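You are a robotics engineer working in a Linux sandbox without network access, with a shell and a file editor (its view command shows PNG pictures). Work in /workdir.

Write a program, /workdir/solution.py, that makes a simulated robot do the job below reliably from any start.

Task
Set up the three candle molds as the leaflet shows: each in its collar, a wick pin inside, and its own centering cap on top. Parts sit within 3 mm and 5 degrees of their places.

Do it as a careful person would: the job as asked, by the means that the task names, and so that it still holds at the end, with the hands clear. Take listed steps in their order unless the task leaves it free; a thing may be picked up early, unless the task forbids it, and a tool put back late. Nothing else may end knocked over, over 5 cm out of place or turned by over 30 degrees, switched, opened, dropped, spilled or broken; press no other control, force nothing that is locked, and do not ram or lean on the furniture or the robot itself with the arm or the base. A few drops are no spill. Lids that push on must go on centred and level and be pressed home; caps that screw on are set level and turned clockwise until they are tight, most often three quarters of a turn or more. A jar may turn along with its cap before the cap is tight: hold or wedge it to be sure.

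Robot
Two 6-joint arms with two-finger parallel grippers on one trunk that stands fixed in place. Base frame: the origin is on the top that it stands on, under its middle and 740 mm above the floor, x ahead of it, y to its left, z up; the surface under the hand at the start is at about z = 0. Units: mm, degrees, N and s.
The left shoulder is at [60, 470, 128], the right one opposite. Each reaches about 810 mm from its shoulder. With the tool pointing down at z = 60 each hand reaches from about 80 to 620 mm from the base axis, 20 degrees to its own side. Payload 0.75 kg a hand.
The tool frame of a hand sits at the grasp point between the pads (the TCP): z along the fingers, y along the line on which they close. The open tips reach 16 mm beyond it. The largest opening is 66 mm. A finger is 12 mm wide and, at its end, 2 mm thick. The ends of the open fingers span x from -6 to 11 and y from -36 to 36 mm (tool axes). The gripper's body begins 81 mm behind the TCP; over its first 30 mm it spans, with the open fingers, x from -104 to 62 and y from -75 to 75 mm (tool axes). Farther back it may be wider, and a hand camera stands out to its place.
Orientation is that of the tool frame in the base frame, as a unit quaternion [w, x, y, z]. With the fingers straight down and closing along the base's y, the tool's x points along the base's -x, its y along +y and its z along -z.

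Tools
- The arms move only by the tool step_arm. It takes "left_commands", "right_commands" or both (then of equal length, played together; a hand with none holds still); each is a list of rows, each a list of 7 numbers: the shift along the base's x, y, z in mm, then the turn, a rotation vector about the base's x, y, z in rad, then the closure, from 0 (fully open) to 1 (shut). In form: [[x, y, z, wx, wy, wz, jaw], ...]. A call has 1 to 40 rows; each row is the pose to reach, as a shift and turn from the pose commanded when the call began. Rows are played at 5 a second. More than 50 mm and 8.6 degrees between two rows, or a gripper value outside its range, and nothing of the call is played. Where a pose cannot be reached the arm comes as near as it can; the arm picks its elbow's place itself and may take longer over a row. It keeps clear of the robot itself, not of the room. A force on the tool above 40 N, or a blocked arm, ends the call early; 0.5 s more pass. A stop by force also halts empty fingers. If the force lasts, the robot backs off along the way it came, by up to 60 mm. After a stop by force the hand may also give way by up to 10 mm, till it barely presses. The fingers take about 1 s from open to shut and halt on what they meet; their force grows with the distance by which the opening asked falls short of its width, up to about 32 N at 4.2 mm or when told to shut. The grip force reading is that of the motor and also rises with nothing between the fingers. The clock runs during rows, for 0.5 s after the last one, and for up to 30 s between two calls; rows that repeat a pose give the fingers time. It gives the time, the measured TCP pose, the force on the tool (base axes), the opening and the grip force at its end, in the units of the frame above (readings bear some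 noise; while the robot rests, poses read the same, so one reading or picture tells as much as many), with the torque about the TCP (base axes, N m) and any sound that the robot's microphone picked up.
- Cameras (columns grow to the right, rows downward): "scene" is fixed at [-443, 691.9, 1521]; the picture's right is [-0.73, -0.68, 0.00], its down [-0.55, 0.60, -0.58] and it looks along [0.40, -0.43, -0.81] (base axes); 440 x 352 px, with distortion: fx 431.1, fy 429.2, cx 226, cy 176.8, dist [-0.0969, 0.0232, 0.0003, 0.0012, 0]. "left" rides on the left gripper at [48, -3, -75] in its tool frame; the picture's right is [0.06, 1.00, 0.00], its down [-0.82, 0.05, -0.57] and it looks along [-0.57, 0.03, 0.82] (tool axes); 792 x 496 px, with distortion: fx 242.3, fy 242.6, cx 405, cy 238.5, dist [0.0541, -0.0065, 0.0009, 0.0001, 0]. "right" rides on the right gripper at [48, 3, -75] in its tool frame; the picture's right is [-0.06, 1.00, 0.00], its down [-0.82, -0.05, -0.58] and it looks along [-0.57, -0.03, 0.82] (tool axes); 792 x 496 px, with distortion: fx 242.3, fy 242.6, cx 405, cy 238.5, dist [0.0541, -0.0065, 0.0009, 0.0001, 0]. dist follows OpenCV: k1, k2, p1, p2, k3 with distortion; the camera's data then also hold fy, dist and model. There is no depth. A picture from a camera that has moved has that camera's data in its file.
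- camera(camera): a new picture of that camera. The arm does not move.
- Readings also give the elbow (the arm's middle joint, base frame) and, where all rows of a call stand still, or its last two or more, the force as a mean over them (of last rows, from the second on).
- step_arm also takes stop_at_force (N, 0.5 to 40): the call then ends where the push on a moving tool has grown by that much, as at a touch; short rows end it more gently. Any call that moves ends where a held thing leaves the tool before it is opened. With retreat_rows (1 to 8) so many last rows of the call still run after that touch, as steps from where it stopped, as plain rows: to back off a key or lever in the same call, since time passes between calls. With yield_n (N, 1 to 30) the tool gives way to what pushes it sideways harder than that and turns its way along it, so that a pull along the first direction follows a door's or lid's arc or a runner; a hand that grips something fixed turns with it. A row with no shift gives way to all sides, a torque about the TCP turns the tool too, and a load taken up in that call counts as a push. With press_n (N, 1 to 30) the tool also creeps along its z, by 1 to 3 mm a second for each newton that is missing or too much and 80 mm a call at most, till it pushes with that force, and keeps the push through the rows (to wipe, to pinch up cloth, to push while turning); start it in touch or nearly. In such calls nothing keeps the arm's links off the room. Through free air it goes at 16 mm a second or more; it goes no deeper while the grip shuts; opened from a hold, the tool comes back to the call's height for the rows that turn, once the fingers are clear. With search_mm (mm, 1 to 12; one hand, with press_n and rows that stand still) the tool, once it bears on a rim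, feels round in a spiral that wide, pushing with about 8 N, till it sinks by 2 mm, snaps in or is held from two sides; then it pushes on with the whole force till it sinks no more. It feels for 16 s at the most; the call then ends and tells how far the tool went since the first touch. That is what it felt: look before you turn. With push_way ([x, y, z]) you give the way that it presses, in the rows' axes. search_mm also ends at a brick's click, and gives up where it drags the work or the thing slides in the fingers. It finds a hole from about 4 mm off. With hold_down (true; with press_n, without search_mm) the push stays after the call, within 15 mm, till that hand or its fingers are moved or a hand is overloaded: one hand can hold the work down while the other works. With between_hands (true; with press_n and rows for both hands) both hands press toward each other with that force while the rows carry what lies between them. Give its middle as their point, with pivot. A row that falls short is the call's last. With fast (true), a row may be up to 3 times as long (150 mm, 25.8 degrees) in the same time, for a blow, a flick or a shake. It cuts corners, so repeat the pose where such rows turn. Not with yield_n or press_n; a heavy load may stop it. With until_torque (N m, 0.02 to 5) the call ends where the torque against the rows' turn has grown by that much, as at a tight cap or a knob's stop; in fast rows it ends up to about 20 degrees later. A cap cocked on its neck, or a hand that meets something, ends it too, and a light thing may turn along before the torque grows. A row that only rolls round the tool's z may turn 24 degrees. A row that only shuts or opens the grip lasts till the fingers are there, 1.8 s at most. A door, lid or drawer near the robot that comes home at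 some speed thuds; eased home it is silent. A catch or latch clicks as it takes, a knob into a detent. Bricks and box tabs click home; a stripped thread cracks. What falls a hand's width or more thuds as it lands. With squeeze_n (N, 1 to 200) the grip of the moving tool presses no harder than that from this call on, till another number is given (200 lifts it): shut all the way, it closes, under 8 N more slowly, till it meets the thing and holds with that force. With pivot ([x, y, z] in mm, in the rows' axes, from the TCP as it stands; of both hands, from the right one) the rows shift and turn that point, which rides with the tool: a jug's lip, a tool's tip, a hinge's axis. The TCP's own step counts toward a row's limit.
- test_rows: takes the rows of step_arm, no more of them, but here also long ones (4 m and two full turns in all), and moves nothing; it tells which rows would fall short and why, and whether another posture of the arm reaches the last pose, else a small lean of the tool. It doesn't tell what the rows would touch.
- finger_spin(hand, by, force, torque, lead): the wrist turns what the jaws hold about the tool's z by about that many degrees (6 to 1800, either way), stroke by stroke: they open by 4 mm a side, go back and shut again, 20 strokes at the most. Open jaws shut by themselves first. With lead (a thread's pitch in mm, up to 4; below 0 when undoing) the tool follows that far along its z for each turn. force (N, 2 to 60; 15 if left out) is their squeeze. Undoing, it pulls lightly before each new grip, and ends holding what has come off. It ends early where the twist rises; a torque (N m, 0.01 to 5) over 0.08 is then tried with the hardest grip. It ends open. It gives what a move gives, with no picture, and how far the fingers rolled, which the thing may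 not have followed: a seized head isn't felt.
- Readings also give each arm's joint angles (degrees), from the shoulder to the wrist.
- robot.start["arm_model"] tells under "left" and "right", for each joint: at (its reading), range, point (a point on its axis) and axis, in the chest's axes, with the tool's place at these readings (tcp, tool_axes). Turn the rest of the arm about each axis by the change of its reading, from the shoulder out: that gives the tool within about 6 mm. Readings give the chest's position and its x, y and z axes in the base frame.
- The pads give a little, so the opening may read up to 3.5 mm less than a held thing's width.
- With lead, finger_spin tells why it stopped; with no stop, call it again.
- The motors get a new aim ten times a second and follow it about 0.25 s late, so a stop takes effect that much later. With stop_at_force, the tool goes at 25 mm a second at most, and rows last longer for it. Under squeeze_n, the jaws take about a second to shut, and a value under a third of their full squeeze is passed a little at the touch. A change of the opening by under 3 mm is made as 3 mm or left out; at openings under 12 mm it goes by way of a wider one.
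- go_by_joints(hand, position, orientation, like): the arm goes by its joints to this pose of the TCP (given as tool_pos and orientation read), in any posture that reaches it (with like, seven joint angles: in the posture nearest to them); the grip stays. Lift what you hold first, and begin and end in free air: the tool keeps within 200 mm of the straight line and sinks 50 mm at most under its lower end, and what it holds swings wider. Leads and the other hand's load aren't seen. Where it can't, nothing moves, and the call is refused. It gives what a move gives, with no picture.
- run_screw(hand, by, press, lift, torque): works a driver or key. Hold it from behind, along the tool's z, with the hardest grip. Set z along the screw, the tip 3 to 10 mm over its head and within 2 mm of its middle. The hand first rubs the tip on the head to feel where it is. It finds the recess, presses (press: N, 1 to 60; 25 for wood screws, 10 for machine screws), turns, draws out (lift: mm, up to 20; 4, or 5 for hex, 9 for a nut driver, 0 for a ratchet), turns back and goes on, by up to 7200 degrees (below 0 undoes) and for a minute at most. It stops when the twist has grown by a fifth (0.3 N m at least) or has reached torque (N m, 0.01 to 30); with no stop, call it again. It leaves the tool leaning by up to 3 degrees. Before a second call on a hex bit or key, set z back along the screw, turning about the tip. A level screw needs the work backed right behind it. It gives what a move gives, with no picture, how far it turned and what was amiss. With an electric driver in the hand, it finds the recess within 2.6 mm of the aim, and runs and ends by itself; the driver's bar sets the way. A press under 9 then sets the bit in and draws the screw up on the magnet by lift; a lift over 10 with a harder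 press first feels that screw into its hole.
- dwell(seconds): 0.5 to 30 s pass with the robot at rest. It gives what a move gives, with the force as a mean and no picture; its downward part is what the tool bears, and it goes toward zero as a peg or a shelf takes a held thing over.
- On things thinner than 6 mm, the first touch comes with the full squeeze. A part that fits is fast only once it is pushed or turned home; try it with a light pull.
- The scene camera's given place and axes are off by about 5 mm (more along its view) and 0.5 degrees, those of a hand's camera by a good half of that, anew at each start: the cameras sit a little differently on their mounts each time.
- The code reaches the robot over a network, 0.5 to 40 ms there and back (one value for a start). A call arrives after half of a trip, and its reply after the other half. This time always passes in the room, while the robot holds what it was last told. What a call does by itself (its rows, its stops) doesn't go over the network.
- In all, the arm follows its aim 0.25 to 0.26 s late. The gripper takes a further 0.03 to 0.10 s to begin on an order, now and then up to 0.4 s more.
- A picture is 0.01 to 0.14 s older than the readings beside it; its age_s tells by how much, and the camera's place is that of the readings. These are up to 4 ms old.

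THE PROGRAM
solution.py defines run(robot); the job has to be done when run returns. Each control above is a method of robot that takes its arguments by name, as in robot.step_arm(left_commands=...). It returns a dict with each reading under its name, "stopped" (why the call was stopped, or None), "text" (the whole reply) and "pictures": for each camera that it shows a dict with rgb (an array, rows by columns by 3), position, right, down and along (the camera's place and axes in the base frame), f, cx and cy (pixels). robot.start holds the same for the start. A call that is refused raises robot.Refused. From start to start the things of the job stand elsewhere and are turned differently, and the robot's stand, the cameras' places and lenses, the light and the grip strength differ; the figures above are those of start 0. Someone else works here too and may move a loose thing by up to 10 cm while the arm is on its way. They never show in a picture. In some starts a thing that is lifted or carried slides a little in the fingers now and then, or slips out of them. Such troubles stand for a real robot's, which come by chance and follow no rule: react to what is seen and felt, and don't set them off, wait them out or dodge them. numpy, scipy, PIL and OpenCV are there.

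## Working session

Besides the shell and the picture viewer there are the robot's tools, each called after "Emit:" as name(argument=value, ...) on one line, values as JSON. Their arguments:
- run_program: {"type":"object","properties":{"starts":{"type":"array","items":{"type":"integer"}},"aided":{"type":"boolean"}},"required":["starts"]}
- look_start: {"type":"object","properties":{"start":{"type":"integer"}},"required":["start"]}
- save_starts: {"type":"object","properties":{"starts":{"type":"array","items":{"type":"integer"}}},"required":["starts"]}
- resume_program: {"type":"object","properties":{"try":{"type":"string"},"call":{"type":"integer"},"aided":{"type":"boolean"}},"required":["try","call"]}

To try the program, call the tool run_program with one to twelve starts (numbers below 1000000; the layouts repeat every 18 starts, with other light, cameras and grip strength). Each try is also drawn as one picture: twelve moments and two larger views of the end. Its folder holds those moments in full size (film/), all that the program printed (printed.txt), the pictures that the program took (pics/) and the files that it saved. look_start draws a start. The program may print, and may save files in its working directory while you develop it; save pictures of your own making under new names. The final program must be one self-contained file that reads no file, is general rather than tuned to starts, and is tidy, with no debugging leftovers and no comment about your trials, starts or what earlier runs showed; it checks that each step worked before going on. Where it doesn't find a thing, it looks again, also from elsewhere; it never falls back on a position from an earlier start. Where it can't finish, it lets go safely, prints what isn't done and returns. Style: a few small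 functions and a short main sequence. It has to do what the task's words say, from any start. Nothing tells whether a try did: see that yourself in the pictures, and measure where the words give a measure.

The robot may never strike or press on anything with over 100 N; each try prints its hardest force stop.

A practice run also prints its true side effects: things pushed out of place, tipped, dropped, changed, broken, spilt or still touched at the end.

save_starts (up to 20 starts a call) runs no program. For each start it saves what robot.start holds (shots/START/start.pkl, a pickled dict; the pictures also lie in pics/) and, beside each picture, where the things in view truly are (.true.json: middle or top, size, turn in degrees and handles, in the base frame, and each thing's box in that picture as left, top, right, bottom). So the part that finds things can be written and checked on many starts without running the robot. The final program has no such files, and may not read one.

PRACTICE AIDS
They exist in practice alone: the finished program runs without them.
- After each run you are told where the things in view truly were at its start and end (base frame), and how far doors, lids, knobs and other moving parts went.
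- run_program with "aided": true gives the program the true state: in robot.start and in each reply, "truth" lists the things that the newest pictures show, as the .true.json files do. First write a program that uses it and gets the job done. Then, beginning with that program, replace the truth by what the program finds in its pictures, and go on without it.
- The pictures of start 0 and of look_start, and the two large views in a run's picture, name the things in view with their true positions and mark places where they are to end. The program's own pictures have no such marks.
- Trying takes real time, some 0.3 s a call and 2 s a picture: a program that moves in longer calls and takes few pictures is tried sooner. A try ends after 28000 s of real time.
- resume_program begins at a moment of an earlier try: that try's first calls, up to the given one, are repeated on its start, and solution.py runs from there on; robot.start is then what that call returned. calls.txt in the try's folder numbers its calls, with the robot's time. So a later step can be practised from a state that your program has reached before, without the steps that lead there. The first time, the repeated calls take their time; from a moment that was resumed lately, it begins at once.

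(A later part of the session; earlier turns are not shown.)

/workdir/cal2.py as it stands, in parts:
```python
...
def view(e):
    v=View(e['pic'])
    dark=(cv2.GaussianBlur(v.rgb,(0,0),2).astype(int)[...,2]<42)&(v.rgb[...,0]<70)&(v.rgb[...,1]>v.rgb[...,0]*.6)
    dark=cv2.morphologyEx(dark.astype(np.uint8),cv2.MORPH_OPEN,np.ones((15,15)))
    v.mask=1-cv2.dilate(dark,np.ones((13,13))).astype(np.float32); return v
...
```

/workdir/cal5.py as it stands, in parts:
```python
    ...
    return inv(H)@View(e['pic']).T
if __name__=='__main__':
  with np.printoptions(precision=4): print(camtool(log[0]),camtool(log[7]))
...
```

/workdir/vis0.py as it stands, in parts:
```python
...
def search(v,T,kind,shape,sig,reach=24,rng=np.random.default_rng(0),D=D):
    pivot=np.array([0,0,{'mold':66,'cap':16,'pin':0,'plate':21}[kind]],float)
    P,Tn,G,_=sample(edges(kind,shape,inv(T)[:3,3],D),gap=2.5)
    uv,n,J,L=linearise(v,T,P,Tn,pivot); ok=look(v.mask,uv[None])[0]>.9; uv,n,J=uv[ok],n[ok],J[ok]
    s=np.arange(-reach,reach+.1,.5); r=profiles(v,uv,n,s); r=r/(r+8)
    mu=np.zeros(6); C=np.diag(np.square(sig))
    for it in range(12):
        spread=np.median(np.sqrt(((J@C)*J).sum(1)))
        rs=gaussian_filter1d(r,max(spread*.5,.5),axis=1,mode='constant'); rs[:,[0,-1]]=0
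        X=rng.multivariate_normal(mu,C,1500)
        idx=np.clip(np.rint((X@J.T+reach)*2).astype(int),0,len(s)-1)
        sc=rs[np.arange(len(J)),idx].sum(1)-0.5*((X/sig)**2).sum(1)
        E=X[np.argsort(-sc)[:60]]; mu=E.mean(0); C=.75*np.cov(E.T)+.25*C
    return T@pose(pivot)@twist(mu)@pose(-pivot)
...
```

```bash
cd /workdir
mkdir -p src; cat > src/a_base.py <<'EOF'
"""Set up three candle molds: molds into their collars, wick pins into the molds, caps on top.

Parts are found by colour, then measured by fitting their edges in the hand cameras' pictures.
Each fit also corrects the arm's joint readings, which steer the last millimetres.
Lengths are in mm and angles in degrees. Poses are 4 x 4 matrices.
"""
from dataclasses import dataclass, field
from itertools import product

import cv2
import numpy as np
from numpy.linalg import inv, norm
from scipy.ndimage import gaussian_filter1d
from scipy.spatial.transform import Rotation


class Trouble(Exception):
    """A step did not work."""


# ---------------------------------------------------------------- poses

def pose(place=(0, 0, 0), turn=(0, 0, 0)):
    """The pose at a place, turned by a rotation vector."""
    matrix = np.eye(4)
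    matrix[:3, :3] = cv2.Rodrigues(np.radians(np.array(turn, float)))[0]
    matrix[:3, 3] = place
    return matrix


def from_axes(place, axes):
    matrix = pose(place)
    matrix[:3, :3] = Rotation.from_matrix(np.transpose(axes)).as_matrix()
    return matrix


def spin(yaw):
    return pose(turn=(0, 0, yaw))


def rise(height):
    return pose((0, 0, height))


def nudge(step):
    return pose(step[:3], step[3:])


def as_step(matrix):
    return np.r_[matrix[:3, 3], Rotation.from_matrix(matrix[:3, :3]).as_rotvec(degrees=True)]


def gap(start, end):
    """Shift and turn from one pose to another, in base axes."""
    return np.r_[end[:3, 3] - start[:3, 3], as_step(end @ inv(start))[3:]]


def apply(matrix, points):
    return np.asarray(points, float) @ matrix[:3, :3].T + matrix[:3, 3]


def heading(matrix):
    return np.degrees(np.arctan2(matrix[1, 0], matrix[0, 0]))


def lean(matrix):
    """The angle between a pose's z axis and the vertical."""
    return np.degrees(np.arccos(np.clip(matrix[2, 2], -1, 1)))


def wrap(angle, period=360):
    return (angle + period / 2) % period - period / 2


# ---------------------------------------------------------------- the parts

SIDES = {"round": 24, "square": 4, "hexagon": 6}
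COLLAR_X = {"round": -100, "square": 0, "hexagon": 100}
WIDTH = {"mold": 46, "pin": 38, "cap": 55}
HEIGHT = {"plate": 21, "mold": 66, "pin": 101, "cap": 16}
FACE_Z = {"plate": 12, "mold": 66, "pin": 1, "cap": 16}
PLATE_SIZE = np.array([149.3, 49.4, 10])
ROD = 3.5
FINGER_EDGES = np.array([[[4.3, 0, 16.5], [-1.7, 0, 16.6]],
                         [[-1.7, 0, 16.6], [-25.7, 6.65, -49]],
                         [[8, 2.2, 16.6], [16.5, 19.8, -25.1]]])
FINGER_HULL = np.array([[8, 0, 16.6], [8, 2.5, 16.6], [-1.7, 0, 16.6], [16.5, 19.8, -25.1],
                        [24, 8, -48], [24, 70, -48], [-10, 70, -66], [-34, 8.5, -72]])


@dataclass(eq=False)
class Thing:
    """A part, with its origin in the middle of its underside."""
    kind: str
    shape: str = "round"
    pose: np.ndarray = None
    seat: str = None

    def __str__(self):
        return f"{self.shape} {self.kind}" if self.kind in ("mold", "cap") else self.kind


def ring(shape, width, z, x=0):
    """The corners of a level outline that measures `width` across its flats."""
    count = SIDES[shape]
    angles = (np.arange(count) + 0.5 * (shape == "square")) * 2 * np.pi / count
    radius = width / 2 / np.cos(np.pi / count * (0.8 if shape == "round" else 1))
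    return np.c_[x + radius * np.cos(angles), radius * np.sin(angles), np.full(count, z)]


def plate_corners(z, margin=0):
    corners = np.array([[1, 1], [-1, 1], [-1, -1], [1, -1]]) * (PLATE_SIZE[:2] + margin)
    return np.c_[corners, np.full(4, z)]


def loop(corners):
    return np.stack([corners, np.roll(corners, -1, 0)], 1)


def facing(corners, eye):
    """Which walls of an upright prism face the eye."""
    side = np.roll(corners, -1, 0) - corners
    return side[:, 1] * (eye[0] - corners[:, 0]) > side[:, 0] * (eye[1] - corners[:, 1])


def prism(shape, width, low, high, eye, x=0):
    """The outer edges of an upright prism that the eye sees."""
    bottom, top = ring(shape, width, low, x), ring(shape, width, high, x)
    front = facing(bottom, eye)
    upright = front ^ np.roll(front, 1) if shape == "round" else front | np.roll(front, 1)
    return [loop(top), loop(bottom)[front], np.stack([bottom, top], 1)[upright]]


def far_side(corners, eye):
    return loop(corners)[~facing(corners, eye)]


def plate_edges(_, eye):
    foot = plate_corners(0)
    edges = [far_side(plate_corners(PLATE_SIZE[2]), eye), loop(foot)[facing(foot, eye)]]
    for shape, x in COLLAR_X.items():
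        edges += prism(shape, 58.2, 10, 21, eye, x)
        edges += [loop(ring(shape, 50.8, 21, x)), far_side(ring(shape, 47.1, 10, x), eye)]
    return edges


def mold_edges(shape, eye):
    return prism(shape, 46, 0, 66, eye) + [loop(ring(shape, 40.9, 66))]


def pin_edges(_, eye):
    across = np.array([-eye[1], eye[0], 0]) / max(norm(eye[:2]), 1e-6)
    profile = [(ROD / 2, 6), (ROD / 2, 93), (0.5, 101)]
    flanks = [np.array([side * r * across + (0, 0, z) for r, z in profile]) for side in (-1, 1)]
    foot = ring("round", 38, 0)
    return [far_side(foot + (0, 0, 2), eye), loop(foot)[facing(foot, eye)]] + [
        loop(flank)[:2] for flank in flanks]


def cap_edges(shape, eye):
    spoke = np.array([[[9, y, 16], [18, y, 16]] for y in (-1.5, 1.5)])
    angles = range(30, 360, 60) if shape == "hexagon" else range(0, 360, 90)
    return prism(shape, 54.8, 0, 16, eye) + [apply(spin(angle), spoke) for angle in angles] + [
        loop(ring(shape, 39, 16)), far_side(ring(shape, 39, 10), eye),
        loop(ring("round", 15, 16)), loop(ring("round", 4.7, 16)[::3])]


def both_fingers(points, opening):
    return [(points + (0, opening / 2, 0)) * (1, side, 1) for side in (-1, 1)]


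EDGES = {"plate": plate_edges, "mold": mold_edges, "pin": pin_edges, "cap": cap_edges,
         "fingers": lambda opening, eye: both_fingers(FINGER_EDGES, opening)}


def edge_points(thing, eye, spacing):
    """Points along the edges of a thing that the eye sees, and the edges' directions."""
    edges = np.concatenate(EDGES[thing.kind](thing.shape, eye))
    spans = edges[:, 1] - edges[:, 0]
    lengths = norm(spans, axis=1)
    counts = np.maximum(np.rint(lengths / (spacing * np.where(lengths > 95, 2, 1))), 1).astype(int)
    owner = np.repeat(np.arange(len(edges)), counts)
    shares = (np.arange(len(owner)) - (np.cumsum(counts) - counts)[owner] + 0.5) / counts[owner]
    return edges[owner, 0] + shares[:, None] * spans[owner], (spans / lengths[:, None])[owner]


def hulls(thing):
    """Convex point sets, in the base frame, that enclose a thing."""
    if thing.kind == "plate":
        sets = [np.r_[plate_corners(0), plate_corners(21)]]
    elif thing.kind == "pin":
        sets = [np.r_[ring("round", width, 0), ring("round", width, z)]
                for width, z in ((38, 2), (ROD, 101))]
    else:
        sets = [np.concatenate([ring(thing.shape, WIDTH[thing.kind], z)
                                for z in (0, HEIGHT[thing.kind])])]
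    return [apply(thing.pose, points) for points in sets]


EOF
cat > src/b_vision.py <<'EOF'
# ---------------------------------------------------------------- seeing

def sample(image, pixels):
    pixels = np.clip(pixels, -1e4, 1e4).astype(np.float32)
    return cv2.remap(image, pixels[..., 0], pixels[..., 1], cv2.INTER_LINEAR)


def ramp(value, low, high):
    return np.clip((value - low) / (high - low), 0, 1)


class View:
    """One picture of a hand camera, its colours taken relative to the table's."""

    def __init__(self, hand, shot):
        self.hand, self.shot = hand, shot
        self.joints, self.opening = hand.joints, hand.opening
        rgb = cv2.GaussianBlur(shot["rgb"].astype(np.float32), (0, 0), 0.8) + 4
        red, green, blue = np.moveaxis(rgb, 2, 0)
        yellow = (blue < 0.75 * green) & (abs(np.log(red / green) - 0.12) < 0.2) & (green > 70)
        table = np.median(rgb[yellow], axis=0) if yellow.sum() > 500 else np.array([190, 170, 100])
        self.rgb = rgb / table.astype(np.float32)
        rgb *= 170 / table[1]
        self.slopes = [cv2.Sobel(rgb, -1, *axis, scale=1 / 8) for axis in ((1, 0), (0, 1))]

    @property
    def pose(self):
        return self.hand.true_pose(self.joints) @ self.hand.eye

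    def project(self, points):
        """The pixels of points that are given in the camera's frame."""
        shot = self.shot
        k1, k2, p1, p2 = shot["dist"][:4]
        depth = np.maximum(points[..., 2], 1e-2)
        x, y = points[..., 0] / depth, points[..., 1] / depth
        square = np.minimum(x * x + y * y, 5)
        gain = 1 + k1 * square + k2 * square ** 2 + 2 * p1 * np.clip(y, -3, 3) + 2 * p2 * np.clip(x, -3, 3)
        return np.stack([shot["f"] * (x * gain + p2 * square) + shot["cx"],
                         shot["fy"] * (y * gain + p1 * square) + shot["cy"]], -1)

    def clear(self, things=(), fingers=True):
        """A mask of the pixels that neither the fingers nor these things cover."""
        sets = [apply(inv(self.pose), points) for thing in things for points in hulls(thing)]
        if fingers:
            sets += [apply(inv(self.hand.eye), points)
                     for points in both_fingers(FINGER_HULL, self.opening)]
        mask = np.ones(self.rgb.shape[:2], np.float32)
        for points in sets:
            if points[:, 2].min() > 1:
                pixels = np.clip(self.project(points), -9000, 9000).astype(np.int32)
                cv2.fillConvexPoly(mask, cv2.convexHull(pixels), 0)
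        return cv2.erode(mask, np.ones((7, 7)), borderValue=0)

    def colour(self, thing):
        """Per pixel: 1 for the thing's colour, -1 for the table's, else 0."""
        red, green, blue = np.moveaxis(np.log(self.rgb), 2, 0)
        warm, cool = red - green, blue - green
        table = ramp(np.hypot(warm, cool), 0.33, 0.2) * ramp(green, -1.3, -0.9)
        own = {"square": ramp(warm, 0.25, 0.45), "hexagon": ramp(warm, -0.28, -0.45),
               "round": ramp(cool, 0.2, 0.35) * ramp(abs(warm + 0.1), 0.32, 0.2)}[thing.shape]
        if thing.shape == "round":
            own = own * (ramp(green, -0.45, -0.15) if thing.kind == "cap" else ramp(green, -1.8, -1.4))
        return own - table


def stencil(thing, yaw, cell):
    """Weights on a level grid: positive on the thing's top face and negative beside it."""
    if thing.kind == "plate":
        layers = [(plate_corners(0, 24), -1), (plate_corners(0, 4), 0), (plate_corners(0), 1)]
    else:
        width = WIDTH[thing.kind]
        rings = [(width + 16, -1), (width + 3, 0), (width, 1)] + [(39, 0)] * (thing.kind == "cap")
        layers = [(ring(thing.shape, size, 0), weight) for size, weight in rings]
    half = int(norm(layers[0][0], axis=1).max() / cell) + 1
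    grid = np.zeros((2 * half + 1, 2 * half + 1), np.float32)
    for corners, weight in layers:
        cells = apply(spin(yaw), corners)[:, :2] / cell + half
        cv2.fillConvexPoly(grid, np.rint(cells * 16).astype(np.int32), weight, shift=4)
    return (grid > 0) / np.float32(2 * (grid > 0).sum()) - (grid < 0) / np.float32(2 * (grid < 0).sum())


def candidates(view, thing, middle, span, count):
    """The places on the table, near `middle`, whose colours look most like the thing."""
    cell = 4 if thing.kind == "plate" else 1.5
    xs, ys = (np.arange(centre - span, centre + span, cell) for centre in middle[:2])
    plane = np.stack(np.broadcast_arrays(xs, ys[:, None], FACE_Z[thing.kind]), -1)
    top = sample(view.colour(thing) * view.clear(), view.project(apply(inv(view.pose), plane)))
    period = 180 if thing.kind == "plate" else {"round": 1, "square": 90, "hexagon": 60}[thing.shape]
    yaws = np.arange(0, period, 5 if thing.kind == "plate" else 7.5)
    scores = np.array([cv2.filter2D(top, -1, stencil(thing, yaw, cell), borderType=cv2.BORDER_CONSTANT)
                       for yaw in yaws])
    best, found = scores.max(0), []
    while len(found) < count and best.max() > 0.4:
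        row, column = np.unravel_index(best.argmax(), best.shape)
        place = pose((xs[column], ys[row], 0), (0, 0, yaws[scores[:, row, column].argmax()]))
        found.append((float(best[row, column]), place))
        cv2.circle(best, (int(column), int(row)), int((150 if thing.kind == "plate" else 35) / cell), 0, -1)
    return found


def trace(view, thing, frame, mask, spacing):
    """The thing's unhidden edge pixels, their normals and their motion along these per step.

    `frame` is the pose, in the camera's frame, of the middle of the thing's top face.
    """
    face = rise(FACE_Z.get(thing.kind, 0))
    points, directions = edge_points(thing, (face @ inv(frame))[:3, 3], spacing)
    points = points - face[:3, 3]
    pixels = view.project(apply(frame, points))
    along = view.project(apply(frame, points + 0.1 * directions)) - pixels
    normals = along[:, ::-1] * (-1, 1) / (norm(along, axis=1, keepdims=True) + 1e-9)
    moved = view.project(np.array([apply(frame @ nudge(step), points) for step in np.eye(6) / 100]))
    motion = 100 * ((moved - pixels) * normals).sum(2).T
    seen = (sample(mask, pixels[None])[0] > 0.9) & (norm(along, axis=1) > 0.015)
    return pixels[seen], normals[seen], motion[seen], seen.mean()


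def strength(view, pixels, normals, offsets, mask):
    """How strong an edge of the right direction is at these offsets from each pixel."""
    spots = pixels[:, None] + offsets[:, None] * normals[:, None]
    dx, dy = (sample(slope, spots) for slope in view.slopes)
    nx, ny = normals[:, 0, None, None], normals[:, 1, None, None]
    across, along = norm(dx * nx + dy * ny, axis=2), norm(dy * nx - dx * ny, axis=2)
    return np.maximum(across - along, 0) * sample(mask, spots)


def search(view, thing, frame, mask, doubt, rng):
    """A cross-entropy search, within the doubt, for the pose that lies on the most edges."""
    pixels, normals, motion, _ = trace(view, thing, frame, mask, 5 if thing.kind == "plate" else 2)
    if len(pixels) < 20:
        return frame
    reach = int(np.clip(3 * np.percentile(norm(motion * doubt, axis=1), 90), 6, 60))
    edges = strength(view, pixels, normals, np.arange(-reach, reach + 0.1, 0.5), mask)
    edges = edges / (edges + 8)
    mean, spread = np.zeros(6), np.diag(doubt ** 2)
    for _ in range(11):
        blur = np.median(np.sqrt((motion @ spread * motion).sum(1)))
        soft = gaussian_filter1d(edges, max(blur / 2, 0.5), axis=1, mode="constant")
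        soft[:, [0, -1]] = 0
        steps = rng.multivariate_normal(mean, spread, 800)
        columns = np.clip(2 * (steps @ motion.T + reach) + 0.5, 0, 4 * reach).astype(int)
        scores = soft[np.arange(len(soft)), columns].sum(1) - ((steps / doubt) ** 2).sum(1)
        elite = steps[np.argsort(-scores)[:40]]
        mean, spread = elite.mean(0), 0.7 * np.cov(elite.T) + 0.3 * spread
    return frame @ nudge(mean)


def polish(view, thing, frame, mask, guess, doubt):
    """Robust least squares on the nearest edges; also gives the share of edges that fit."""
    prior = np.diag(2 / doubt ** 2)
    for reach in (2.5, 2, 1.5, 1.5):
        pixels, normals, motion, seen = trace(view, thing, frame, mask, 3 if thing.kind == "plate" else 1.5)
        if len(pixels) < 30:
            return frame, 0
        offsets = np.arange(-reach, reach + 0.1, 0.125)
        edges = strength(view, pixels, normals, offsets, mask)
        errors, peaks = offsets[edges.argmax(1)], edges.max(1)
        trust = (abs(errors) < reach) * peaks ** 2 / (peaks ** 2 + 16)
        drift, step = as_step(inv(guess) @ frame), np.zeros(6)
        for _ in range(4):
            weights = trust / (1 + ((errors - motion @ step) / 0.6) ** 2)
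            step = np.linalg.solve(motion.T * weights @ motion + prior,
                                   motion.T * weights @ errors - prior @ drift)
        frame = frame @ nudge(step)
    return frame, weights.mean() * min(1, 3 * seen)


def fit(view, thing, guess, doubt, mask, tries=2):
    """The thing's pose in the base frame as the picture has it, and the fit's quality.

    `doubt` tells how far the guess may be off: sideways, in height, in lean and in yaw.
    """
    doubt = np.array(doubt, float)[[0, 0, 1, 2, 2, 3]]
    face, rng = rise(FACE_Z.get(thing.kind, 0)), np.random.default_rng(0)
    guess = inv(view.pose) @ guess @ face
    results = []
    for _ in range(tries):
        frame = search(view, thing, guess, mask, doubt, rng)
        frame = search(view, thing, frame, mask, np.minimum(doubt, (1, 1, 2, 1, 1, 1.5)), rng)
        results.append(polish(view, thing, frame, mask, guess, doubt))
    frame, quality = max(results, key=lambda result: result[1])
    return view.pose @ frame @ inv(face), quality


EOF
cat > src/c_arm.py <<'EOF'
# ---------------------------------------------------------------- the arms

DOWN = pose(turn=(0, 180, 0))
OPEN = 66
DEAD_BAND = np.array([0.15, 0.7, 0.4, 0.05, 0.15, 0.1])
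JOINT_DOUBT = np.array([0.3, 0.8, 0.8, 2.5, 2.5, 1.0])
JOINT_TOLERANCE = np.array([0.025, 0.06, 0.05, 0.08, 0.08, 0.25])


class Hand:
    """One arm, its gripper and its camera.

    `joints` are the six angles as read, `aim` as commanded, and `offsets` what has to be added to
    the reading for the true angles. `lead` holds, for either way, how far a joint's command has to
    be ahead to overcome its friction.
    """

    def __init__(self, robot, name):
        self.robot, self.name, self.side = robot, name, 1 if name == "left" else -1
        model, start = robot.start["arm_model"][name], robot.start
        marks = np.array([model["point"][1], model["point"][3], model["point"][5], model["tcp"]])
        self.shoulder = marks[0] + start["chest position"]
        self.upper, self.fore, self.tool = norm(np.diff(marks, axis=0), axis=1)
        tool = from_axes(start[name + "_tool_pos"], model["tool_axes"])
        self.mount = self.eye = inv(tool) @ camera_pose(start["pictures"][name])
        self.joints = self.aim = self.inverse(tool)
        self.opening, self.jaw = start[name + "_width"], 0.0
        self.offsets, self.lead = np.zeros(6), np.array([-DEAD_BAND, DEAD_BAND])
        self.load = self.grip = None

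    def forward(self, joints):
        azimuth, lift, bend = joints[:3]
        wrist = pose()
        wrist[:3, :3] = Rotation.from_euler("XYX", joints[3:], degrees=True).as_matrix()
        return (pose(self.shoulder, (0, 0, azimuth)) @ pose(turn=(0, -lift, 0))
                @ pose((self.upper, 0, 0), (0, bend, 0)) @ pose((self.fore, 0, 0)) @ wrist
                @ pose((self.tool, 0, 0), (0, 90, 0)))

    def stretch(self, tool):
        """From the shoulder to the wrist."""
        return tool[:3, 3] - self.tool * tool[:3, 2] - self.shoulder

    def inverse(self, tool):
        x, y, z = reach = self.stretch(tool)
        cosine = (reach @ reach - self.upper ** 2 - self.fore ** 2) / (2 * self.upper * self.fore)
        bend = np.arccos(np.clip(cosine, -1, 0.999))
        lift = np.arctan2(z, np.hypot(x, y)) + np.arctan2(self.fore * np.sin(bend),
                                                         self.upper + self.fore * np.cos(bend))
        azimuth, lift, bend = np.degrees([np.arctan2(y, x), lift, bend])
        wrist = inv(spin(azimuth) @ pose(turn=(0, bend - lift, 0))) @ tool @ pose(turn=(0, -90, 0))
        return np.r_[azimuth, lift, bend, Rotation.from_matrix(wrist[:3, :3]).as_euler("XYX", degrees=True)]

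    def true_pose(self, joints):
        return self.forward(joints + self.offsets)

    @property
    def pose(self):
        return self.true_pose(self.joints)

    def read(self, reply):
        w, x, y, z = reply[self.name + "_orientation"]
        turn = Rotation.from_quat((x, y, z, w)).as_rotvec(degrees=True)
        self.joints = self.inverse(pose(reply[self.name + "_tool_pos"], turn))
        self.opening = reply[self.name + "_width"]

    def look(self):
        shot = self.robot.camera(camera=self.name)["pictures"][self.name]
        self.joints = self.inverse(camera_pose(shot) @ inv(self.mount))
        return View(self, shot)

    def calibrate_camera(self, view):
        """Find how the camera sits on its mount from the fingers in its picture."""
        fingers = Thing("fingers", view.opening)
        tool, quality = fit(view, fingers, self.true_pose(view.joints), (2.5, 3, 0.25, 0.25),
                            view.clear(fingers=False), tries=5)
        if quality > 0.6:
            self.eye = inv(tool) @ view.pose
        return quality > 0.6

    def level(self, view, seen, height=0):
        """Change the offsets so that a thing that was seen stands upright at its known height."""
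        in_camera = inv(view.pose) @ seen

        def error(offsets):
            standing = self.forward(view.joints + offsets) @ self.eye @ in_camera
            return np.r_[standing[2, 3] - height, standing[:2, 2]]

        for _ in range(3):
            now = error(self.offsets)
            slopes = np.array([error(self.offsets + step) - now for step in np.diag(JOINT_DOUBT) / 100])
            self.offsets = self.offsets - JOINT_DOUBT * (np.linalg.pinv(100 * slopes.T) @ now)
        return view.pose @ in_camera

    def play(self, aims):
        """Command these joint angles, one set per row."""
        for first in range(0, len(aims), 36):
            start, part = self.forward(self.aim), aims[first:first + 36]
            steps = [gap(start, self.forward(aim)) for aim in part]
            rows = [[*step[:3].tolist(), *np.radians(step[3:]).tolist(), self.jaw] for step in steps]
            reply = self.robot.step_arm(**{self.name + "_commands": rows})
            self.read(reply)
            self.aim = part[-1]
            if reply["stopped"]:
                self.aim = self.joints
                raise Trouble(f"the {self.name} arm stopped: {reply['stopped']}")

    def follow(self, path, learn=True):
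        """Go through these true tool poses, each joint's command ahead by its friction."""
        aims, reached, aim = [], self.joints, self.aim
        for tool in path:
            goal = self.inverse(tool) - self.offsets
            moving, upward = abs(goal - reached) > JOINT_TOLERANCE, goal > reached
            aim = np.where(moving, goal + np.where(upward, self.lead[1], self.lead[0]), aim)
            reached = np.where(moving, goal, reached)
            aims.append(aim)
        self.play(aims)
        if learn:
            lead = np.clip(self.aim - self.joints, -4 * DEAD_BAND - 0.3, 4 * DEAD_BAND + 0.3)
            self.lead = np.where([moving & ~upward, moving & upward], lead, self.lead)

    def move(self, *goals, pace=30, learn=False):
        """Move through these tool poses at `pace` mm per row."""
        starts = (self.pose, *goals)
        self.follow([tool for start, goal in zip(starts, goals) for tool in self.between(start, goal, pace)], learn)

    def between(self, start, goal, pace):
        """Poses that ease the wrist along a straight line while the tool turns the way it can."""
        step, swing = gap(start, goal), self.inverse(goal) - self.inverse(start)
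        yaw = heading(goal) - heading(start)
        yaw = swing[0] - swing[5] + wrap(yaw - swing[0] + swing[5])
        tip = as_step(spin(-yaw) @ goal @ inv(start))[3:]
        count = int(1.5 * max(norm(step[:3]) / pace, (abs(yaw) + norm(tip)) / min(7, pace / 3))) + 1
        for share in np.arange(1, count + 1) / count:
            share = share * share * (3 - 2 * share)
            tool = spin(share * yaw) @ pose(turn=share * tip) @ start
            wrist = (1 - share) * self.stretch(start) + share * self.stretch(goal)
            tool[:3, 3] = self.shoulder + wrist + self.tool * tool[:3, 2]
            yield tool

    def settle(self, goal, sideways=0.3, pace=8):
        """Go to a tool pose and correct until the readings agree with it."""
        self.move(goal, pace=pace)
        for _ in range(8):
            error = gap(self.pose, goal)
            if norm(error[:2]) < sideways and abs(error[2]) < 3 * sideways and norm(error[3:]) < 1.5 * sideways:
                break
            self.follow([goal])

    def set_jaws(self, opening):
        self.jaw = 1 - opening / OPEN
        self.play([self.aim] * 3)


def camera_pose(shot):
    return from_axes(shot["position"], [shot["right"], shot["down"], shot["along"]])


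EOF
cat > devtools.py <<'EOF'
def draw(view, items, k=1):
    im=cv2.resize(np.ascontiguousarray(view.shot['rgb'][:,:,::-1]),None,fx=k,fy=k,interpolation=cv2.INTER_CUBIC)
    for thing,T in items:
        C=inv(view.pose)@T
        P=edge_points(thing,inv(C)[:3,3],2)[0]
        for u in (view.project(apply(C,P))+.5)*k-.5:
            if abs(u).max()<1e4: cv2.circle(im,tuple(np.rint(u*16).astype(int)),8,(255,0,255),-1,cv2.LINE_AA,4)
    return im
class FakeRobot:
    def __init__(s,start): s.start=start
EOF
cat > t1.py <<'EOF'
exec(open('src/a_base.py').read()+open('src/b_vision.py').read()+open('src/c_arm.py').read()+open('devtools.py').read())
import pickle,time
np.set_printoptions(suppress=True,precision=2,linewidth=200)
ims=[]
for s in range(18):
    d=pickle.load(open(f'shots/{s}/start.pkl','rb')); out=[]
    for n in('left','right'):
        h=Hand(FakeRobot(d),n); v=View(h,d['pictures'][n]); t=time.time(); ok=h.calibrate_camera(v)
        out.append((ok,as_step(inv(h.eye)@h.mount),round(time.time()-t,1)))
        if s==1: 
            print(h.joints,d[n+'_joint angles'],h.forward(h.joints)[:3,3],d[n+'_tool_pos'],h.upper,h.fore,h.tool)
            ims.append(np.hstack([v.shot['rgb'][:,:,::-1]*(.5+.5*v.clear()[...,None]), np.dstack([v.colour(Thing('mold',sh))*127+128 for sh in('hexagon','round','square')])]))
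    if s<3 or not all(o[0] for o in out): print(s,out)
cv2.imwrite('tmp/a.png',cv2.resize(np.vstack(ims),None,fx=.7,fy=.7))
EOF
python3 t1.py
```

```text
0 [(np.True_, array([ 1.31, -0.31, -3.43,  0.11, -0.13, -0.06]), 0.1), (np.True_, array([-1.07, -3.45,  0.99, -0.14,  0.09, -0.32]), 0.1)]
[-42.78  62.83  60.89   0.03  92.71 -42.72] [42.8, 16.0, 0.0, 72.1, 0.0, 92.8, 42.7] [380.6 173.2 210.7] [380.6, 173.2, 210.7] 305.86054011591625 300.0050999566508 199.71812636813914
[40.93 70.1  70.88  0.14 89.81 40.88] [40.9, 8.7, 0.0, 82.1, 0.2, 89.9, 40.8] [ 363.3 -206.5  211.8] [363.3, -206.5, 211.8] 305.87365038525303 299.969748474742 199.81251212073784
1 [(np.True_, array([-0.44, -0.72,  2.89, -0.06, -0.26, -0.07]), 0.2), (np.True_, array([ 2.29,  0.02, -5.91,  0.06,  0.14,  0.09]), 0.1)]
2 [(np.True_, array([-1.97,  0.91,  3.79, -0.08, -0.16, -0.2 ]), 0.1), (np.True_, array([-1.55, -1.4 ,  1.25, -0.08, -0.02,  0.02]), 0.1)][ WARN:0@5.264] global loadsave.cpp:1063 imwrite_ Unsupported depth image for selected encoder is fallbacked to CV_8U.
```

View /workdir/tmp/a.png

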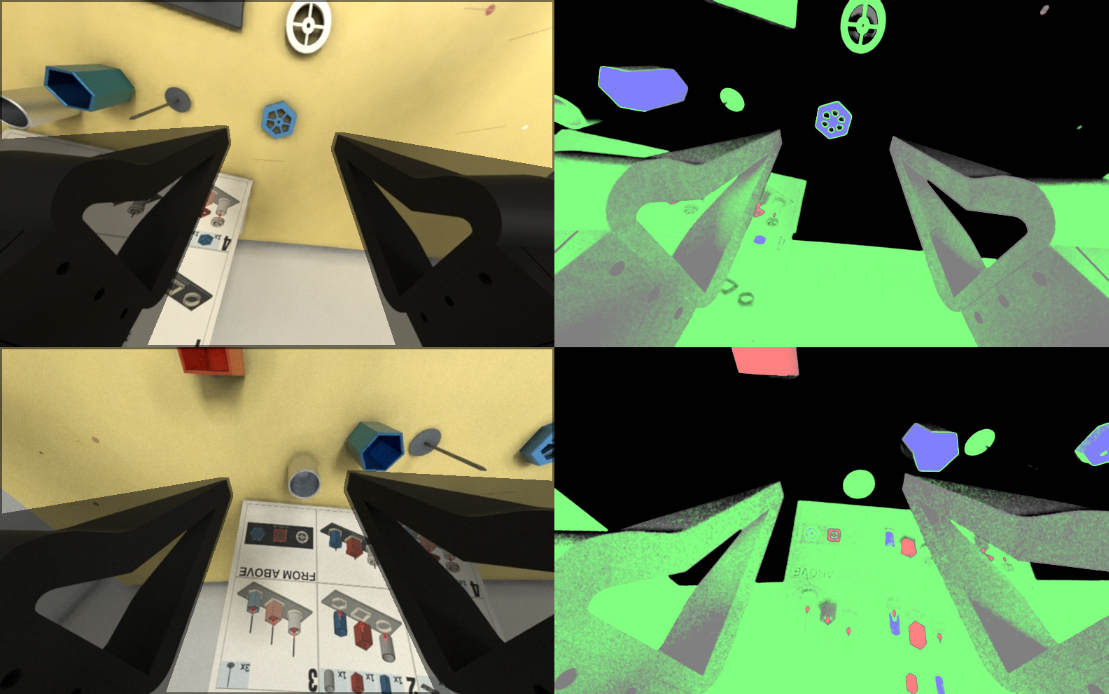

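```bash
cd /workdir; cat > src/d_plan.py <<'EOF'
# ---------------------------------------------------------------- planning

PAD = np.array([2.7, 0, 16])
GRIP_Z = {"mold": 48, "pin": 78, "cap": 5}
SEAT_Z = {"mold": 10, "pin": 13, "cap": 66}
ENTRY_Z = {"mold": 21, "pin": 76, "cap": 114}
REACH = 596
GRIPPER_BOXES = np.array([[[-8, -42, 0], [12, 42, 16]], [[-17, -54, -25], [18, 54, 0]],
                          [[-32, -68, -60], [26, 68, -25]], [[-36, -76, -200], [36, 76, -60]],
                          [[30, -22, -115], [64, 22, -62]], [[-104, -32, -200], [-30, 32, -81]]])


def turns(thing):
    """The yaws that leave a part looking the same."""
    return range(0, 360, {"round": 15, "square": 90, "hexagon": 60}[thing.shape])


def grips(thing):
    """Tool poses, in the thing's frame, that hold it, each with its tilt."""
    for yaw, tilt in product(turns(thing), (0, 10, 20)):
        yield rise(GRIP_Z[thing.kind]) @ spin(yaw) @ pose(turn=(0, -tilt, 0)) @ DOWN @ pose(-PAD), tilt


def obstacles(things, hands):
    """Points on the things, the mast and the arms' bases."""
    posts = [((0, 0), 95, range(0, 100, 30)), ((0, 0), 55, range(100, 500, 30))]
    posts += [(hand.shoulder[:2], 140, range(0, 160, 30)) for hand in hands]
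    points = [ring("round", width, z) + (*place, 0) for place, width, levels in posts for z in levels]
    for thing in things:
        for low, high in (np.split(corners, 2) for corners in hulls(thing)):
            rim = np.linspace(high, np.roll(high, 1, 0), 1 + int(norm(high[0] - high[1]) / 12), endpoint=False)
            points += [*rim, *np.linspace(low[::3], high[::3], 6)]
    return np.concatenate(points)


def box_distance(points, low, high):
    outside = np.maximum(low - points, points - high)
    return (norm(np.maximum(outside, 0), axis=-1) + np.minimum(outside.max(-1), 0)).min()


def room(tool, points, load=None, grip=None):
    """How far the gripper, and what it holds, is from the nearest of the points."""
    free = box_distance(apply(inv(tool), points)[:, None], GRIPPER_BOXES[:, 0], GRIPPER_BOXES[:, 1])
    if load is not None:
        half = WIDTH[load.kind] * 0.58
        free = min(free, box_distance(apply(grip @ inv(tool), points), np.array([-half, -half, 0]),
                                      np.array([half, half, HEIGHT[load.kind]])))
    return free


def strain(hand, tool, lift, points):
    """The cost of working at a tool pose and of rising from it; infinite if that can't be done."""
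    far = max(norm(hand.stretch(rise(height) @ tool)) for height in (0, lift))
    if far > REACH:
        return np.inf
    azimuth, _, bend, twist, _, roll = hand.inverse(tool)
    free = room(tool, points)
    if bend > 158 or abs(roll) > 155 or free < -3:
        return np.inf
    return max(far - 560, 0) / 12 + max(25 - free, 0) ** 2 / 40 + (roll / 100) ** 2 + abs(twist) / 40


def best_landing(hand, thing, grip, goal, lift, points):
    """The cheapest of the equal ways to set a held thing on the goal: its cost and the thing's pose."""
    options = []
    for yaw in turns(thing):
        tool = goal @ spin(yaw) @ grip
        crosswise = 1 - abs(tool[:3, 1] @ goal[:3, 0])
        options.append((strain(hand, tool, lift, points) + 1.5 * crosswise, goal @ spin(yaw)))
    return min(options, key=lambda option: option[0])


def best_grip(hand, thing, goal, lift, points):
    """The cheapest grip that can take the thing and set it on the goal, and its cost."""
    options, landings = [(np.inf, None)], {}
    for grip, tilt in grips(thing):
        if tilt not in landings:
            landings[tilt] = best_landing(hand, thing, grip, goal, lift, points)[0]
        cost = landings[tilt] + (tilt / 13) ** 2
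        if cost < np.inf:
            tool = thing.pose @ grip
            change = abs(wrap(heading(tool) - heading(hand.pose))) / 300
            options.append((cost + strain(hand, tool, 35, points) + change, grip))
    return min(options, key=lambda option: option[0])


def drawn_in(hand, tool):
    """The tool pose, moved toward the shoulder as far as the arm's reach demands."""
    x, y, z = hand.stretch(tool)
    share = min(1, np.sqrt(max(REACH ** 2 - z * z, 1)) / np.hypot(x, y))
    return pose(((share - 1) * x, (share - 1) * y, 0)) @ tool


def route(hand, goal, points):
    """Tool poses that lead to the goal over the obstacles, no higher than need be."""
    start = hand.pose
    wanted = min(22, *(room(tool, points, hand.load, hand.grip) - 2 for tool in (start, goal)))
    options = []
    for height in range(60, 281, 20):
        over = [drawn_in(hand, rise(max(height - tool[2, 3], 0)) @ tool) for tool in (start, goal)]
        stops = [start, *over, goal]
        free = min(room(tool, points, hand.load, hand.grip)
                   for a, b in zip(stops, stops[1:]) for tool in hand.between(a, b, 20))
        options.append((min(free, wanted) - height / 1000, stops[1:]))
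        if free >= wanted:
            break
    return max(options, key=lambda option: option[0])[1]


EOF
cat > src/e_job.py <<'EOF'
# ---------------------------------------------------------------- the job

class Bench:
    """The two hands and what is known of the things on the table."""

    def __init__(self, robot):
        self.hands = [Hand(robot, name) for name in ("left", "right")]
        self.plate = Thing("plate")
        self.parts = [Thing(kind, "round" if kind == "pin" else shape)
                      for kind in ("mold", "pin", "cap") for shape in SIDES]

    def known(self, *but):
        return [thing for thing in (self.plate, *self.parts) if thing.pose is not None and thing not in but]

    def points(self, *but):
        return obstacles(self.known(*but), self.hands)

    def seat(self, kind, shape):
        return self.plate.pose @ pose((COLLAR_X[shape], 0, SEAT_Z[kind]))

    def move_plate(self, new):
        for part in self.parts:
            if part.seat:
                part.pose = new @ inv(self.plate.pose) @ part.pose
        self.plate.pose = new


def travel(bench, hand, goal):
    hand.move(*route(hand, goal, bench.points(hand.load)))


def park(bench, hand):
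    travel(bench, hand, pose(hand.shoulder * (1, 1, 0) + (290, 0, 230)) @ DOWN)


def see_load(view, hand):
    thing = hand.load
    seen, quality = fit(view, thing, hand.pose @ inv(hand.grip), (1.5, 2, 2, 1.5), view.clear())
    print("   load", quality, as_step(hand.grip @ inv(hand.pose) @ seen))
    hand.grip = inv(seen) @ hand.pose
    thing.pose = seen


def see_plate(bench, view, hand, doubt):
    cover = [part for part in bench.parts if part.seat or part is hand.load]
    seen, quality = fit(view, bench.plate, bench.plate.pose, doubt, view.clear(cover), tries=4)
    print("   plate", quality, as_step(inv(bench.plate.pose) @ seen))
    bench.move_plate(hand.level(view, seen))
    if hand.load:
        hand.load.pose = hand.pose @ inv(hand.grip)


def pick(bench, hand, thing, goal, lift):
    points = bench.points(thing)
    grip = best_grip(hand, thing, goal, lift, points)[1]
    above = HEIGHT[thing.kind] - GRIP_Z[thing.kind]
    travel(bench, hand, drawn_in(hand, rise(above + 45) @ thing.pose @ grip))
    view = hand.look()
    score, guess = candidates(view, thing, thing.pose[:3, 3], 40, 1)[0]
    if thing.kind == "cap" and thing.shape == "round":
        guess = guess @ spin(heading(thing.pose))
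    seen, quality = fit(view, thing, guess, (2, 2, 1, 4), view.clear())
    print("   first", score, quality, as_step(inv(guess) @ seen))
    thing.pose = hand.level(view, seen)
    grip = best_grip(hand, thing, goal, lift, points)[1]
    hand.settle(drawn_in(hand, rise(above + 8) @ thing.pose @ grip), 1, pace=15)
    view = hand.look()
    seen, quality = fit(view, thing, thing.pose, (2, 2, 1, 2), view.clear())
    print("   second", quality, as_step(inv(thing.pose) @ seen))
    thing.pose = hand.level(view, seen)
    hand.settle(thing.pose @ grip, 0.6)
    hand.load, hand.grip = thing, inv(thing.pose) @ hand.pose
    hand.set_jaws(0)
    hand.set_jaws(0)
    print("   closed", hand.opening, gap(hand.pose, thing.pose @ grip))
    see_load(hand.look(), hand)
    hand.move(rise(30) @ hand.pose, pace=10)
    see_load(hand.look(), hand)


def insert(bench, hand, shape):
    thing = hand.load
    lift = ENTRY_Z[thing.kind] - SEAT_Z[thing.kind]
    points = bench.points(thing, *[part for part in bench.parts if part.seat == shape])
    landing = best_landing(hand, thing, hand.grip, bench.seat(thing.kind, shape), lift + 15, points)[1]
    on_plate = inv(bench.plate.pose) @ landing
    travel(bench, hand, drawn_in(hand, rise(lift + 22) @ landing @ hand.grip))
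    view = hand.look()
    see_load(view, hand)
    see_plate(bench, view, hand, (6, 3, 1, 2))
    for _ in range(2):
        hand.settle(rise(lift + 4) @ bench.plate.pose @ on_plate @ hand.grip)
        view = hand.look()
        see_load(view, hand)
        see_plate(bench, view, hand, (1, 1, 0.5, 0.5))
        print("   off", as_step(inv(bench.plate.pose @ on_plate) @ thing.pose))
    goal = bench.plate.pose @ on_plate
    hand.settle(rise(lift + 3) @ goal @ hand.grip)
    for height in [*np.arange(lift - 1, 0, -4 if thing.kind != "pin" else -12), 0, -2, -4]:
        hand.move(rise(height) @ goal @ hand.grip, pace=4)
        print("   down", height, as_step(inv(goal) @ hand.pose @ inv(hand.grip)), hand.force)
    view = hand.look()
    see_load(view, hand)
    see_plate(bench, view, hand, (1, 1, 0.5, 0.5))
    print("   off", as_step(inv(bench.plate.pose @ on_plate) @ thing.pose))
    hand.set_jaws(OPEN)
    hand.set_jaws(OPEN)
    hand.load, thing.seat = None, shape
    hand.move(drawn_in(hand, rise(50) @ hand.pose), pace=10)
    view = hand.look()
    see_plate(bench, view, hand, (1, 1, 0.5, 0.5))
    seen, quality = fit(view, thing, thing.pose, (1, 1, 0.5, 1), view.clear())
    print("   after", quality, as_step(inv(bench.plate.pose @ on_plate) @ seen))


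def run(robot):
    np.set_printoptions(suppress=True, precision=1, linewidth=200)
    bench = Bench(robot)
    for hand in bench.hands:
        hand.calibrate_camera(View(hand, robot.start["pictures"][hand.name]))
    for t in robot.start["truth"]:
        words = t["name"].split()
        for thing in [bench.plate, *bench.parts]:
            if thing.pose is None and thing.kind == words[-1] and (words[0] in (thing.shape, "wick", "pouring")):
                thing.pose = pose((*t["centre"][:2], 0), (0, 0, t["yaw"]))
                break
    for hand in bench.hands[::-1]:
        park(bench, hand)
    for hand in bench.hands:
        travel(bench, hand, drawn_in(hand, pose(bench.plate.pose[:3, 3] + (10, 0, 170)) @ DOWN))
        view = hand.look()
        score, guess = candidates(view, bench.plate, bench.plate.pose[:3, 3], 250, 1)[0]
        seen, quality = max((fit(view, bench.plate, guess @ spin(yaw), (5, 7, 3, 3), view.clear(), 4) for yaw in (0, 180)), key=lambda r: r[1])
        bench.plate.pose = hand.level(view, seen)
        print(score, quality, as_step(bench.plate.pose), hand.offsets)
        park(bench, hand)
    for kind in ("mold", "pin", "cap"):
        for shape in SIDES:
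            goal, lift = bench.seat(kind, shape), ENTRY_Z[kind] - SEAT_Z[kind] + 15
            options = [(best_grip(hand, part, goal, lift, bench.points(part, *[p for p in bench.parts if p.seat == shape]))[0], hand, part) for hand in bench.hands for part in bench.parts
                       if part.kind == kind and not part.seat and (kind == "pin" or part.shape == shape)]
            cost, hand, part = min(options, key=lambda o: o[0])
            print(kind, shape, hand.name, cost)
            if cost == np.inf:
                continue
            for other in bench.hands:
                if other is not hand:
                    park(bench, other)
            pick(bench, hand, part, goal, lift)
            insert(bench, hand, shape)
    park(bench, hand)
EOF
cat > dev.py <<'EOF'


# ======== dev only ========
import pickle as _pk, os as _os, copy as _cp, traceback as _tb
_fits=[]; _n=[0]; _last=[None]
_os.makedirs('ov',exist_ok=True)
_look=Hand.look; _fit=fit; _read=Hand.read; _run=run
def _l(self):
    v=_look(self); _n[0]+=1; v.n=_n[0]; v.items=[]; print('  [pic',v.n,self.name,']'); return v
Hand.look=_l
def _r(self,reply):
    _read(self,reply); self.force=reply[self.name+'_wrist_force']
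    for k in reply['text'].split('\n'):
        if 'short' in k or 'sound' in k or 'heard' in k: print('  !!',reply['t'],k)
Hand.read=_r
def fit(view,thing,guess,doubt,mask,*a,**k):
    out=_fit(view,thing,guess,doubt,mask,*a,**k)
    if hasattr(view,'n'):
        h=view.hand
        _fits.append(dict(n=view.n,hand=h.name,cam=view.pose,eye=h.eye,opening=view.opening,kind=thing.kind,shape=thing.shape,guess=guess,doubt=doubt,mask=np.packbits(mask>0),out=out,held=thing is h.load,pos=view.shot['position']))
    return out
def run(robot):
    try: _run(robot)
    except Exception: print(_tb.format_exc())
    finally: _pk.dump(_fits,open('fits.pkl','wb'))
EOF
cat > build.sh <<'EOF'
cat src/a_base.py src/b_vision.py src/c_arm.py src/d_plan.py src/e_job.py > solution.py
[ "$1" = final ] || cat dev.py >> solution.py
python3 -m py_compile solution.py
EOF
sh build.sh
```

```text
(no output)
```

Emit:
run_program(starts=[4], aided=true)

```text
start 4: the program ran to its end; ended at 59 s after 36 calls; force stops 0; side effects: none; picture: runs/006_start4/film.png
truly, at the start (base frame, mm): pouring plate middle [215.0, -23.0, 11.0], turned -131.0 degrees; round mold middle [251.0, -446.0, 33.0], turned 141.0 degrees; wick pin middle [494.0, 133.0, 51.0], turned 104.0 degrees; round centering cap middle [307.0, 266.0, 8.0], turned -141.0 degrees; square mold middle [401.0, -276.0, 33.0], turned 54.0 degrees; wick pin middle [144.0, 203.0, 51.0], turned 130.0 degrees; square centering cap middle [424.0, 301.0, 8.0], turned -98.0 degrees; hexagon mold middle [423.0, -83.0, 33.0], turned -97.0 degrees; wick pin middle [408.0, 86.0, 51.0], turned 132.0 degrees; hexagon centering cap middle [179.0, 335.0, 8.0], turned 57.0 degrees; leaflet middle [670.0, 61.0,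 133.0], turned -79.0 degrees
truly, at the end (base frame, mm): pouring plate middle [215.0, -23.0, 11.0], turned -131.0 degrees; round mold middle [312.0, -417.0, 24.0], turned 69.0 degrees; wick pin middle [494.0, 133.0, 51.0], turned 104.0 degrees; round centering cap middle [307.0, 266.0, 8.0], turned -141.0 degrees; square mold middle [401.0, -276.0, 33.0], turned 54.0 degrees; wick pin middle [144.0, 203.0, 51.0], turned 130.0 degrees; square centering cap middle [424.0, 301.0, 8.0], turned -98.0 degrees; hexagon mold middle [423.0, -83.0, 33.0], turned -97.0 degrees; wick pin middle [408.0, 86.0, 51.0], turned 132.0 degrees; hexagon centering cap middle [179.0, 335.0, 8.0], turned 57.0 degrees
  [pic 1 left ]
0.6456223726272583 0.5267203943041777 [ 209.8  -29.9    0.     0.     0.  -135.4] [ 0.   0.1 -0.  -1.9  0.2  0. ]
  [pic 2 right ]
0.6940568089485168 0.6759270552045666 [ 203.3  -15.5   -0.    -0.     0.  -133.9] [-0.   0.1 -0.   5.3  0.7  0. ]
mold round right 1.3893955821167265
  [pic 3 right ]
   first 0.8771286606788635 0.5373670479244256 [ 1.3 -0.6 -2.2 -0.7  0.4 -0.4]
  [pic 4 right ]
   second 0.5783124863487501 [ 0.1 -0.7 -0.4 -0.2  0.  -0.2]
   closed 46.1 [ 4.9 -1.5  0.8 -0.8 -1.5 -1.1]
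  [pic 5 right ]
   load 0.47183296219680626 [-0.4  2.9 -0.4 -0.3  0.1  0.3]
  [pic 6 right ]
   load 0.5301100516156052 [ 0.2  0.3 -0.   0.1 -0.1  0.8]
Traceback (most recent call last):
  File "solution.py", line 823, in run
    try: _run(robot)
         ~~~~^^^^^^^
  File "solution.py", line 799, in run
    insert(bench, hand, shape)
    ~~~~~~^^^^^^^^^^^^^^^^^^^^
  File "solution.py", line 736, in insert
    travel(bench, hand, drawn_in(hand, rise(lift + 22) @ landing @ hand.grip))
    ~~~~~~^^^^^^^^^^^^^^^^^^^^^^^^^^^^^^^^^^^^^^^^^^^^^^^^^^^^^^^^^^^^^^^^^^^^
  File "solution.py", line 678, in travel
    hand.move(*route(hand, goal, bench.points(hand.load)))
    ~~~~~~~~~^^^^^^^^^^^^^^^^^^^^^^^^^^^^^^^^^^^^^^^^^^^^^
  File "solution.py", line 507, in move
    self.follow([tool for start, goal in zip(starts, goals) for tool in self.between(start, goal, pace)], learn)
    ~~~~~~~~~~~^^^^^^^^^^^^^^^^^^^^^^^^^^^^^^^^^^^^^^^^^^^^^^^^^^^^^^^^^^^^^^^^^^^^^^^^^^^^^^^^^^^^^^^^^^^^^^^^^
  File "solution.py", line 499, in follow
    self.play(aims)
    ~~~~~~~~~^^^^^^
  File "solution.py", line 488, in play
    raise Trouble(f"the {self.name} arm stopped: {reply['stopped']}")
<run_path>.Trouble: the right arm stopped: stopped in row 10 (right hand): the held thing left the tool; the commanded pose is now the measured one
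```

```bash
cd /workdir
cat > show.py <<'EOF'
"""show.py RUNPREFIX n1 n2 ... [-c] : overlays of logged fits (-c: crop+zoom near the fingers)"""
import sys,glob,pickle,json
exec(open('src/a_base.py').read()+open('src/b_vision.py').read()+open('src/c_arm.py').read()+open('devtools.py').read())
def pics(run):
    fs=sorted([f for f in glob.glob(run+'/pics/*.png') if not f.split('/')[-1].startswith('000_')],key=lambda f:int(f.split('/')[-1].split('_')[0]))
    return [None]+fs
def load(f):
    s=json.load(open(f[:-4]+'.json')); s['rgb']=cv2.imread(f)[:,:,::-1].copy(); return s
class FH:
    def __init__(s,e): s.joints=None; s.opening=e['opening']; s.eye=e['eye']; s.T=e['cam']@inv(e['eye'])
    def true_pose(s,j): return s.T
if __name__=='__main__':
    run=glob.glob('runs/'+sys.argv[1]+'*')[0]; F=pickle.load(open(run+'/fits.pkl','rb')); P=pics(run); ims=[]
    crop='-c' in sys.argv; raw='-r' in sys.argv; k=2 if crop else 1
    for n in [int(a) for a in sys.argv[2:] if a[0]!='-']:
        shot=load(P[n]); im=cv2.resize(shot['rgb'][:,:,::-1],None,fx=k,fy=k,interpolation=cv2.INTER_CUBIC)
        for e in F:
            if e['n']==n and not raw:
                v=View(FH(e),shot); C=inv(v.pose)@e['out'][0]; m=np.unpackbits(e['mask'])[:496*792].reshape(496,792).astype(np.float32)
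                u=v.project(apply(C,edge_points(Thing(e['kind'],e['shape']),inv(C)[:3,3],2)[0])); u=u[sample(m,u[None])[0]>.5]
                for q in (u+.5)*k-.5: cv2.circle(im,tuple(np.rint(q*16).astype(int)),8,(255,0,255) if e['out'][1]>.35 else (0,255,0),-1,cv2.LINE_AA,4)
        if crop: im=im[100:600,560:1060]
        im=im[::-1,::-1].copy(); cv2.putText(im,str(n),(5,25),0,0.8,(0,0,255),2); ims.append(im)
    w=3 if crop else 2
    ims+=[ims[0]*0]*(-len(ims)%w)
    cv2.imwrite('tmp/a.png',np.vstack([np.hstack(ims[i:i+w]) for i in range(0,len(ims),w)]))
EOF
wc -l src/*; python3 show.py 006 4 5 6 -c; tail -8 runs/006_start4/calls.txt; ls runs/006_start4/film; python3 -c "
import cv2,numpy as np,glob
fs=sorted(glob.glob('runs/006_start4/film/*.png'))[-3:]
a=cv2.imread('tmp/a.png'); b=np.hstack([cv2.resize(cv2.imread(f),(500,400)) for f in fs]); cv2.imwrite('tmp/a.png',np.vstack([a,b]))"
```

```text
  199 src/a_base.py
  184 src/b_vision.py
  157 src/c_arm.py
  109 src/d_plan.py
  151 src/e_job.py
  800 total
29 51.1 s step_arm
30 51.8 s step_arm
31 53.3 s step_arm
32 54.4 s step_arm
33 54.4 s camera
34 56.0 s step_arm
35 56.0 s camera
36 59.2 s step_arm
00_0s.png
01_8s.png
02_14s.png
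03_21s.png
04_27s.png
05_33s.png
06_33s.png
07_39s.png
08_44s.png
09_49s.png
10_54s.png
11_59s.png
```

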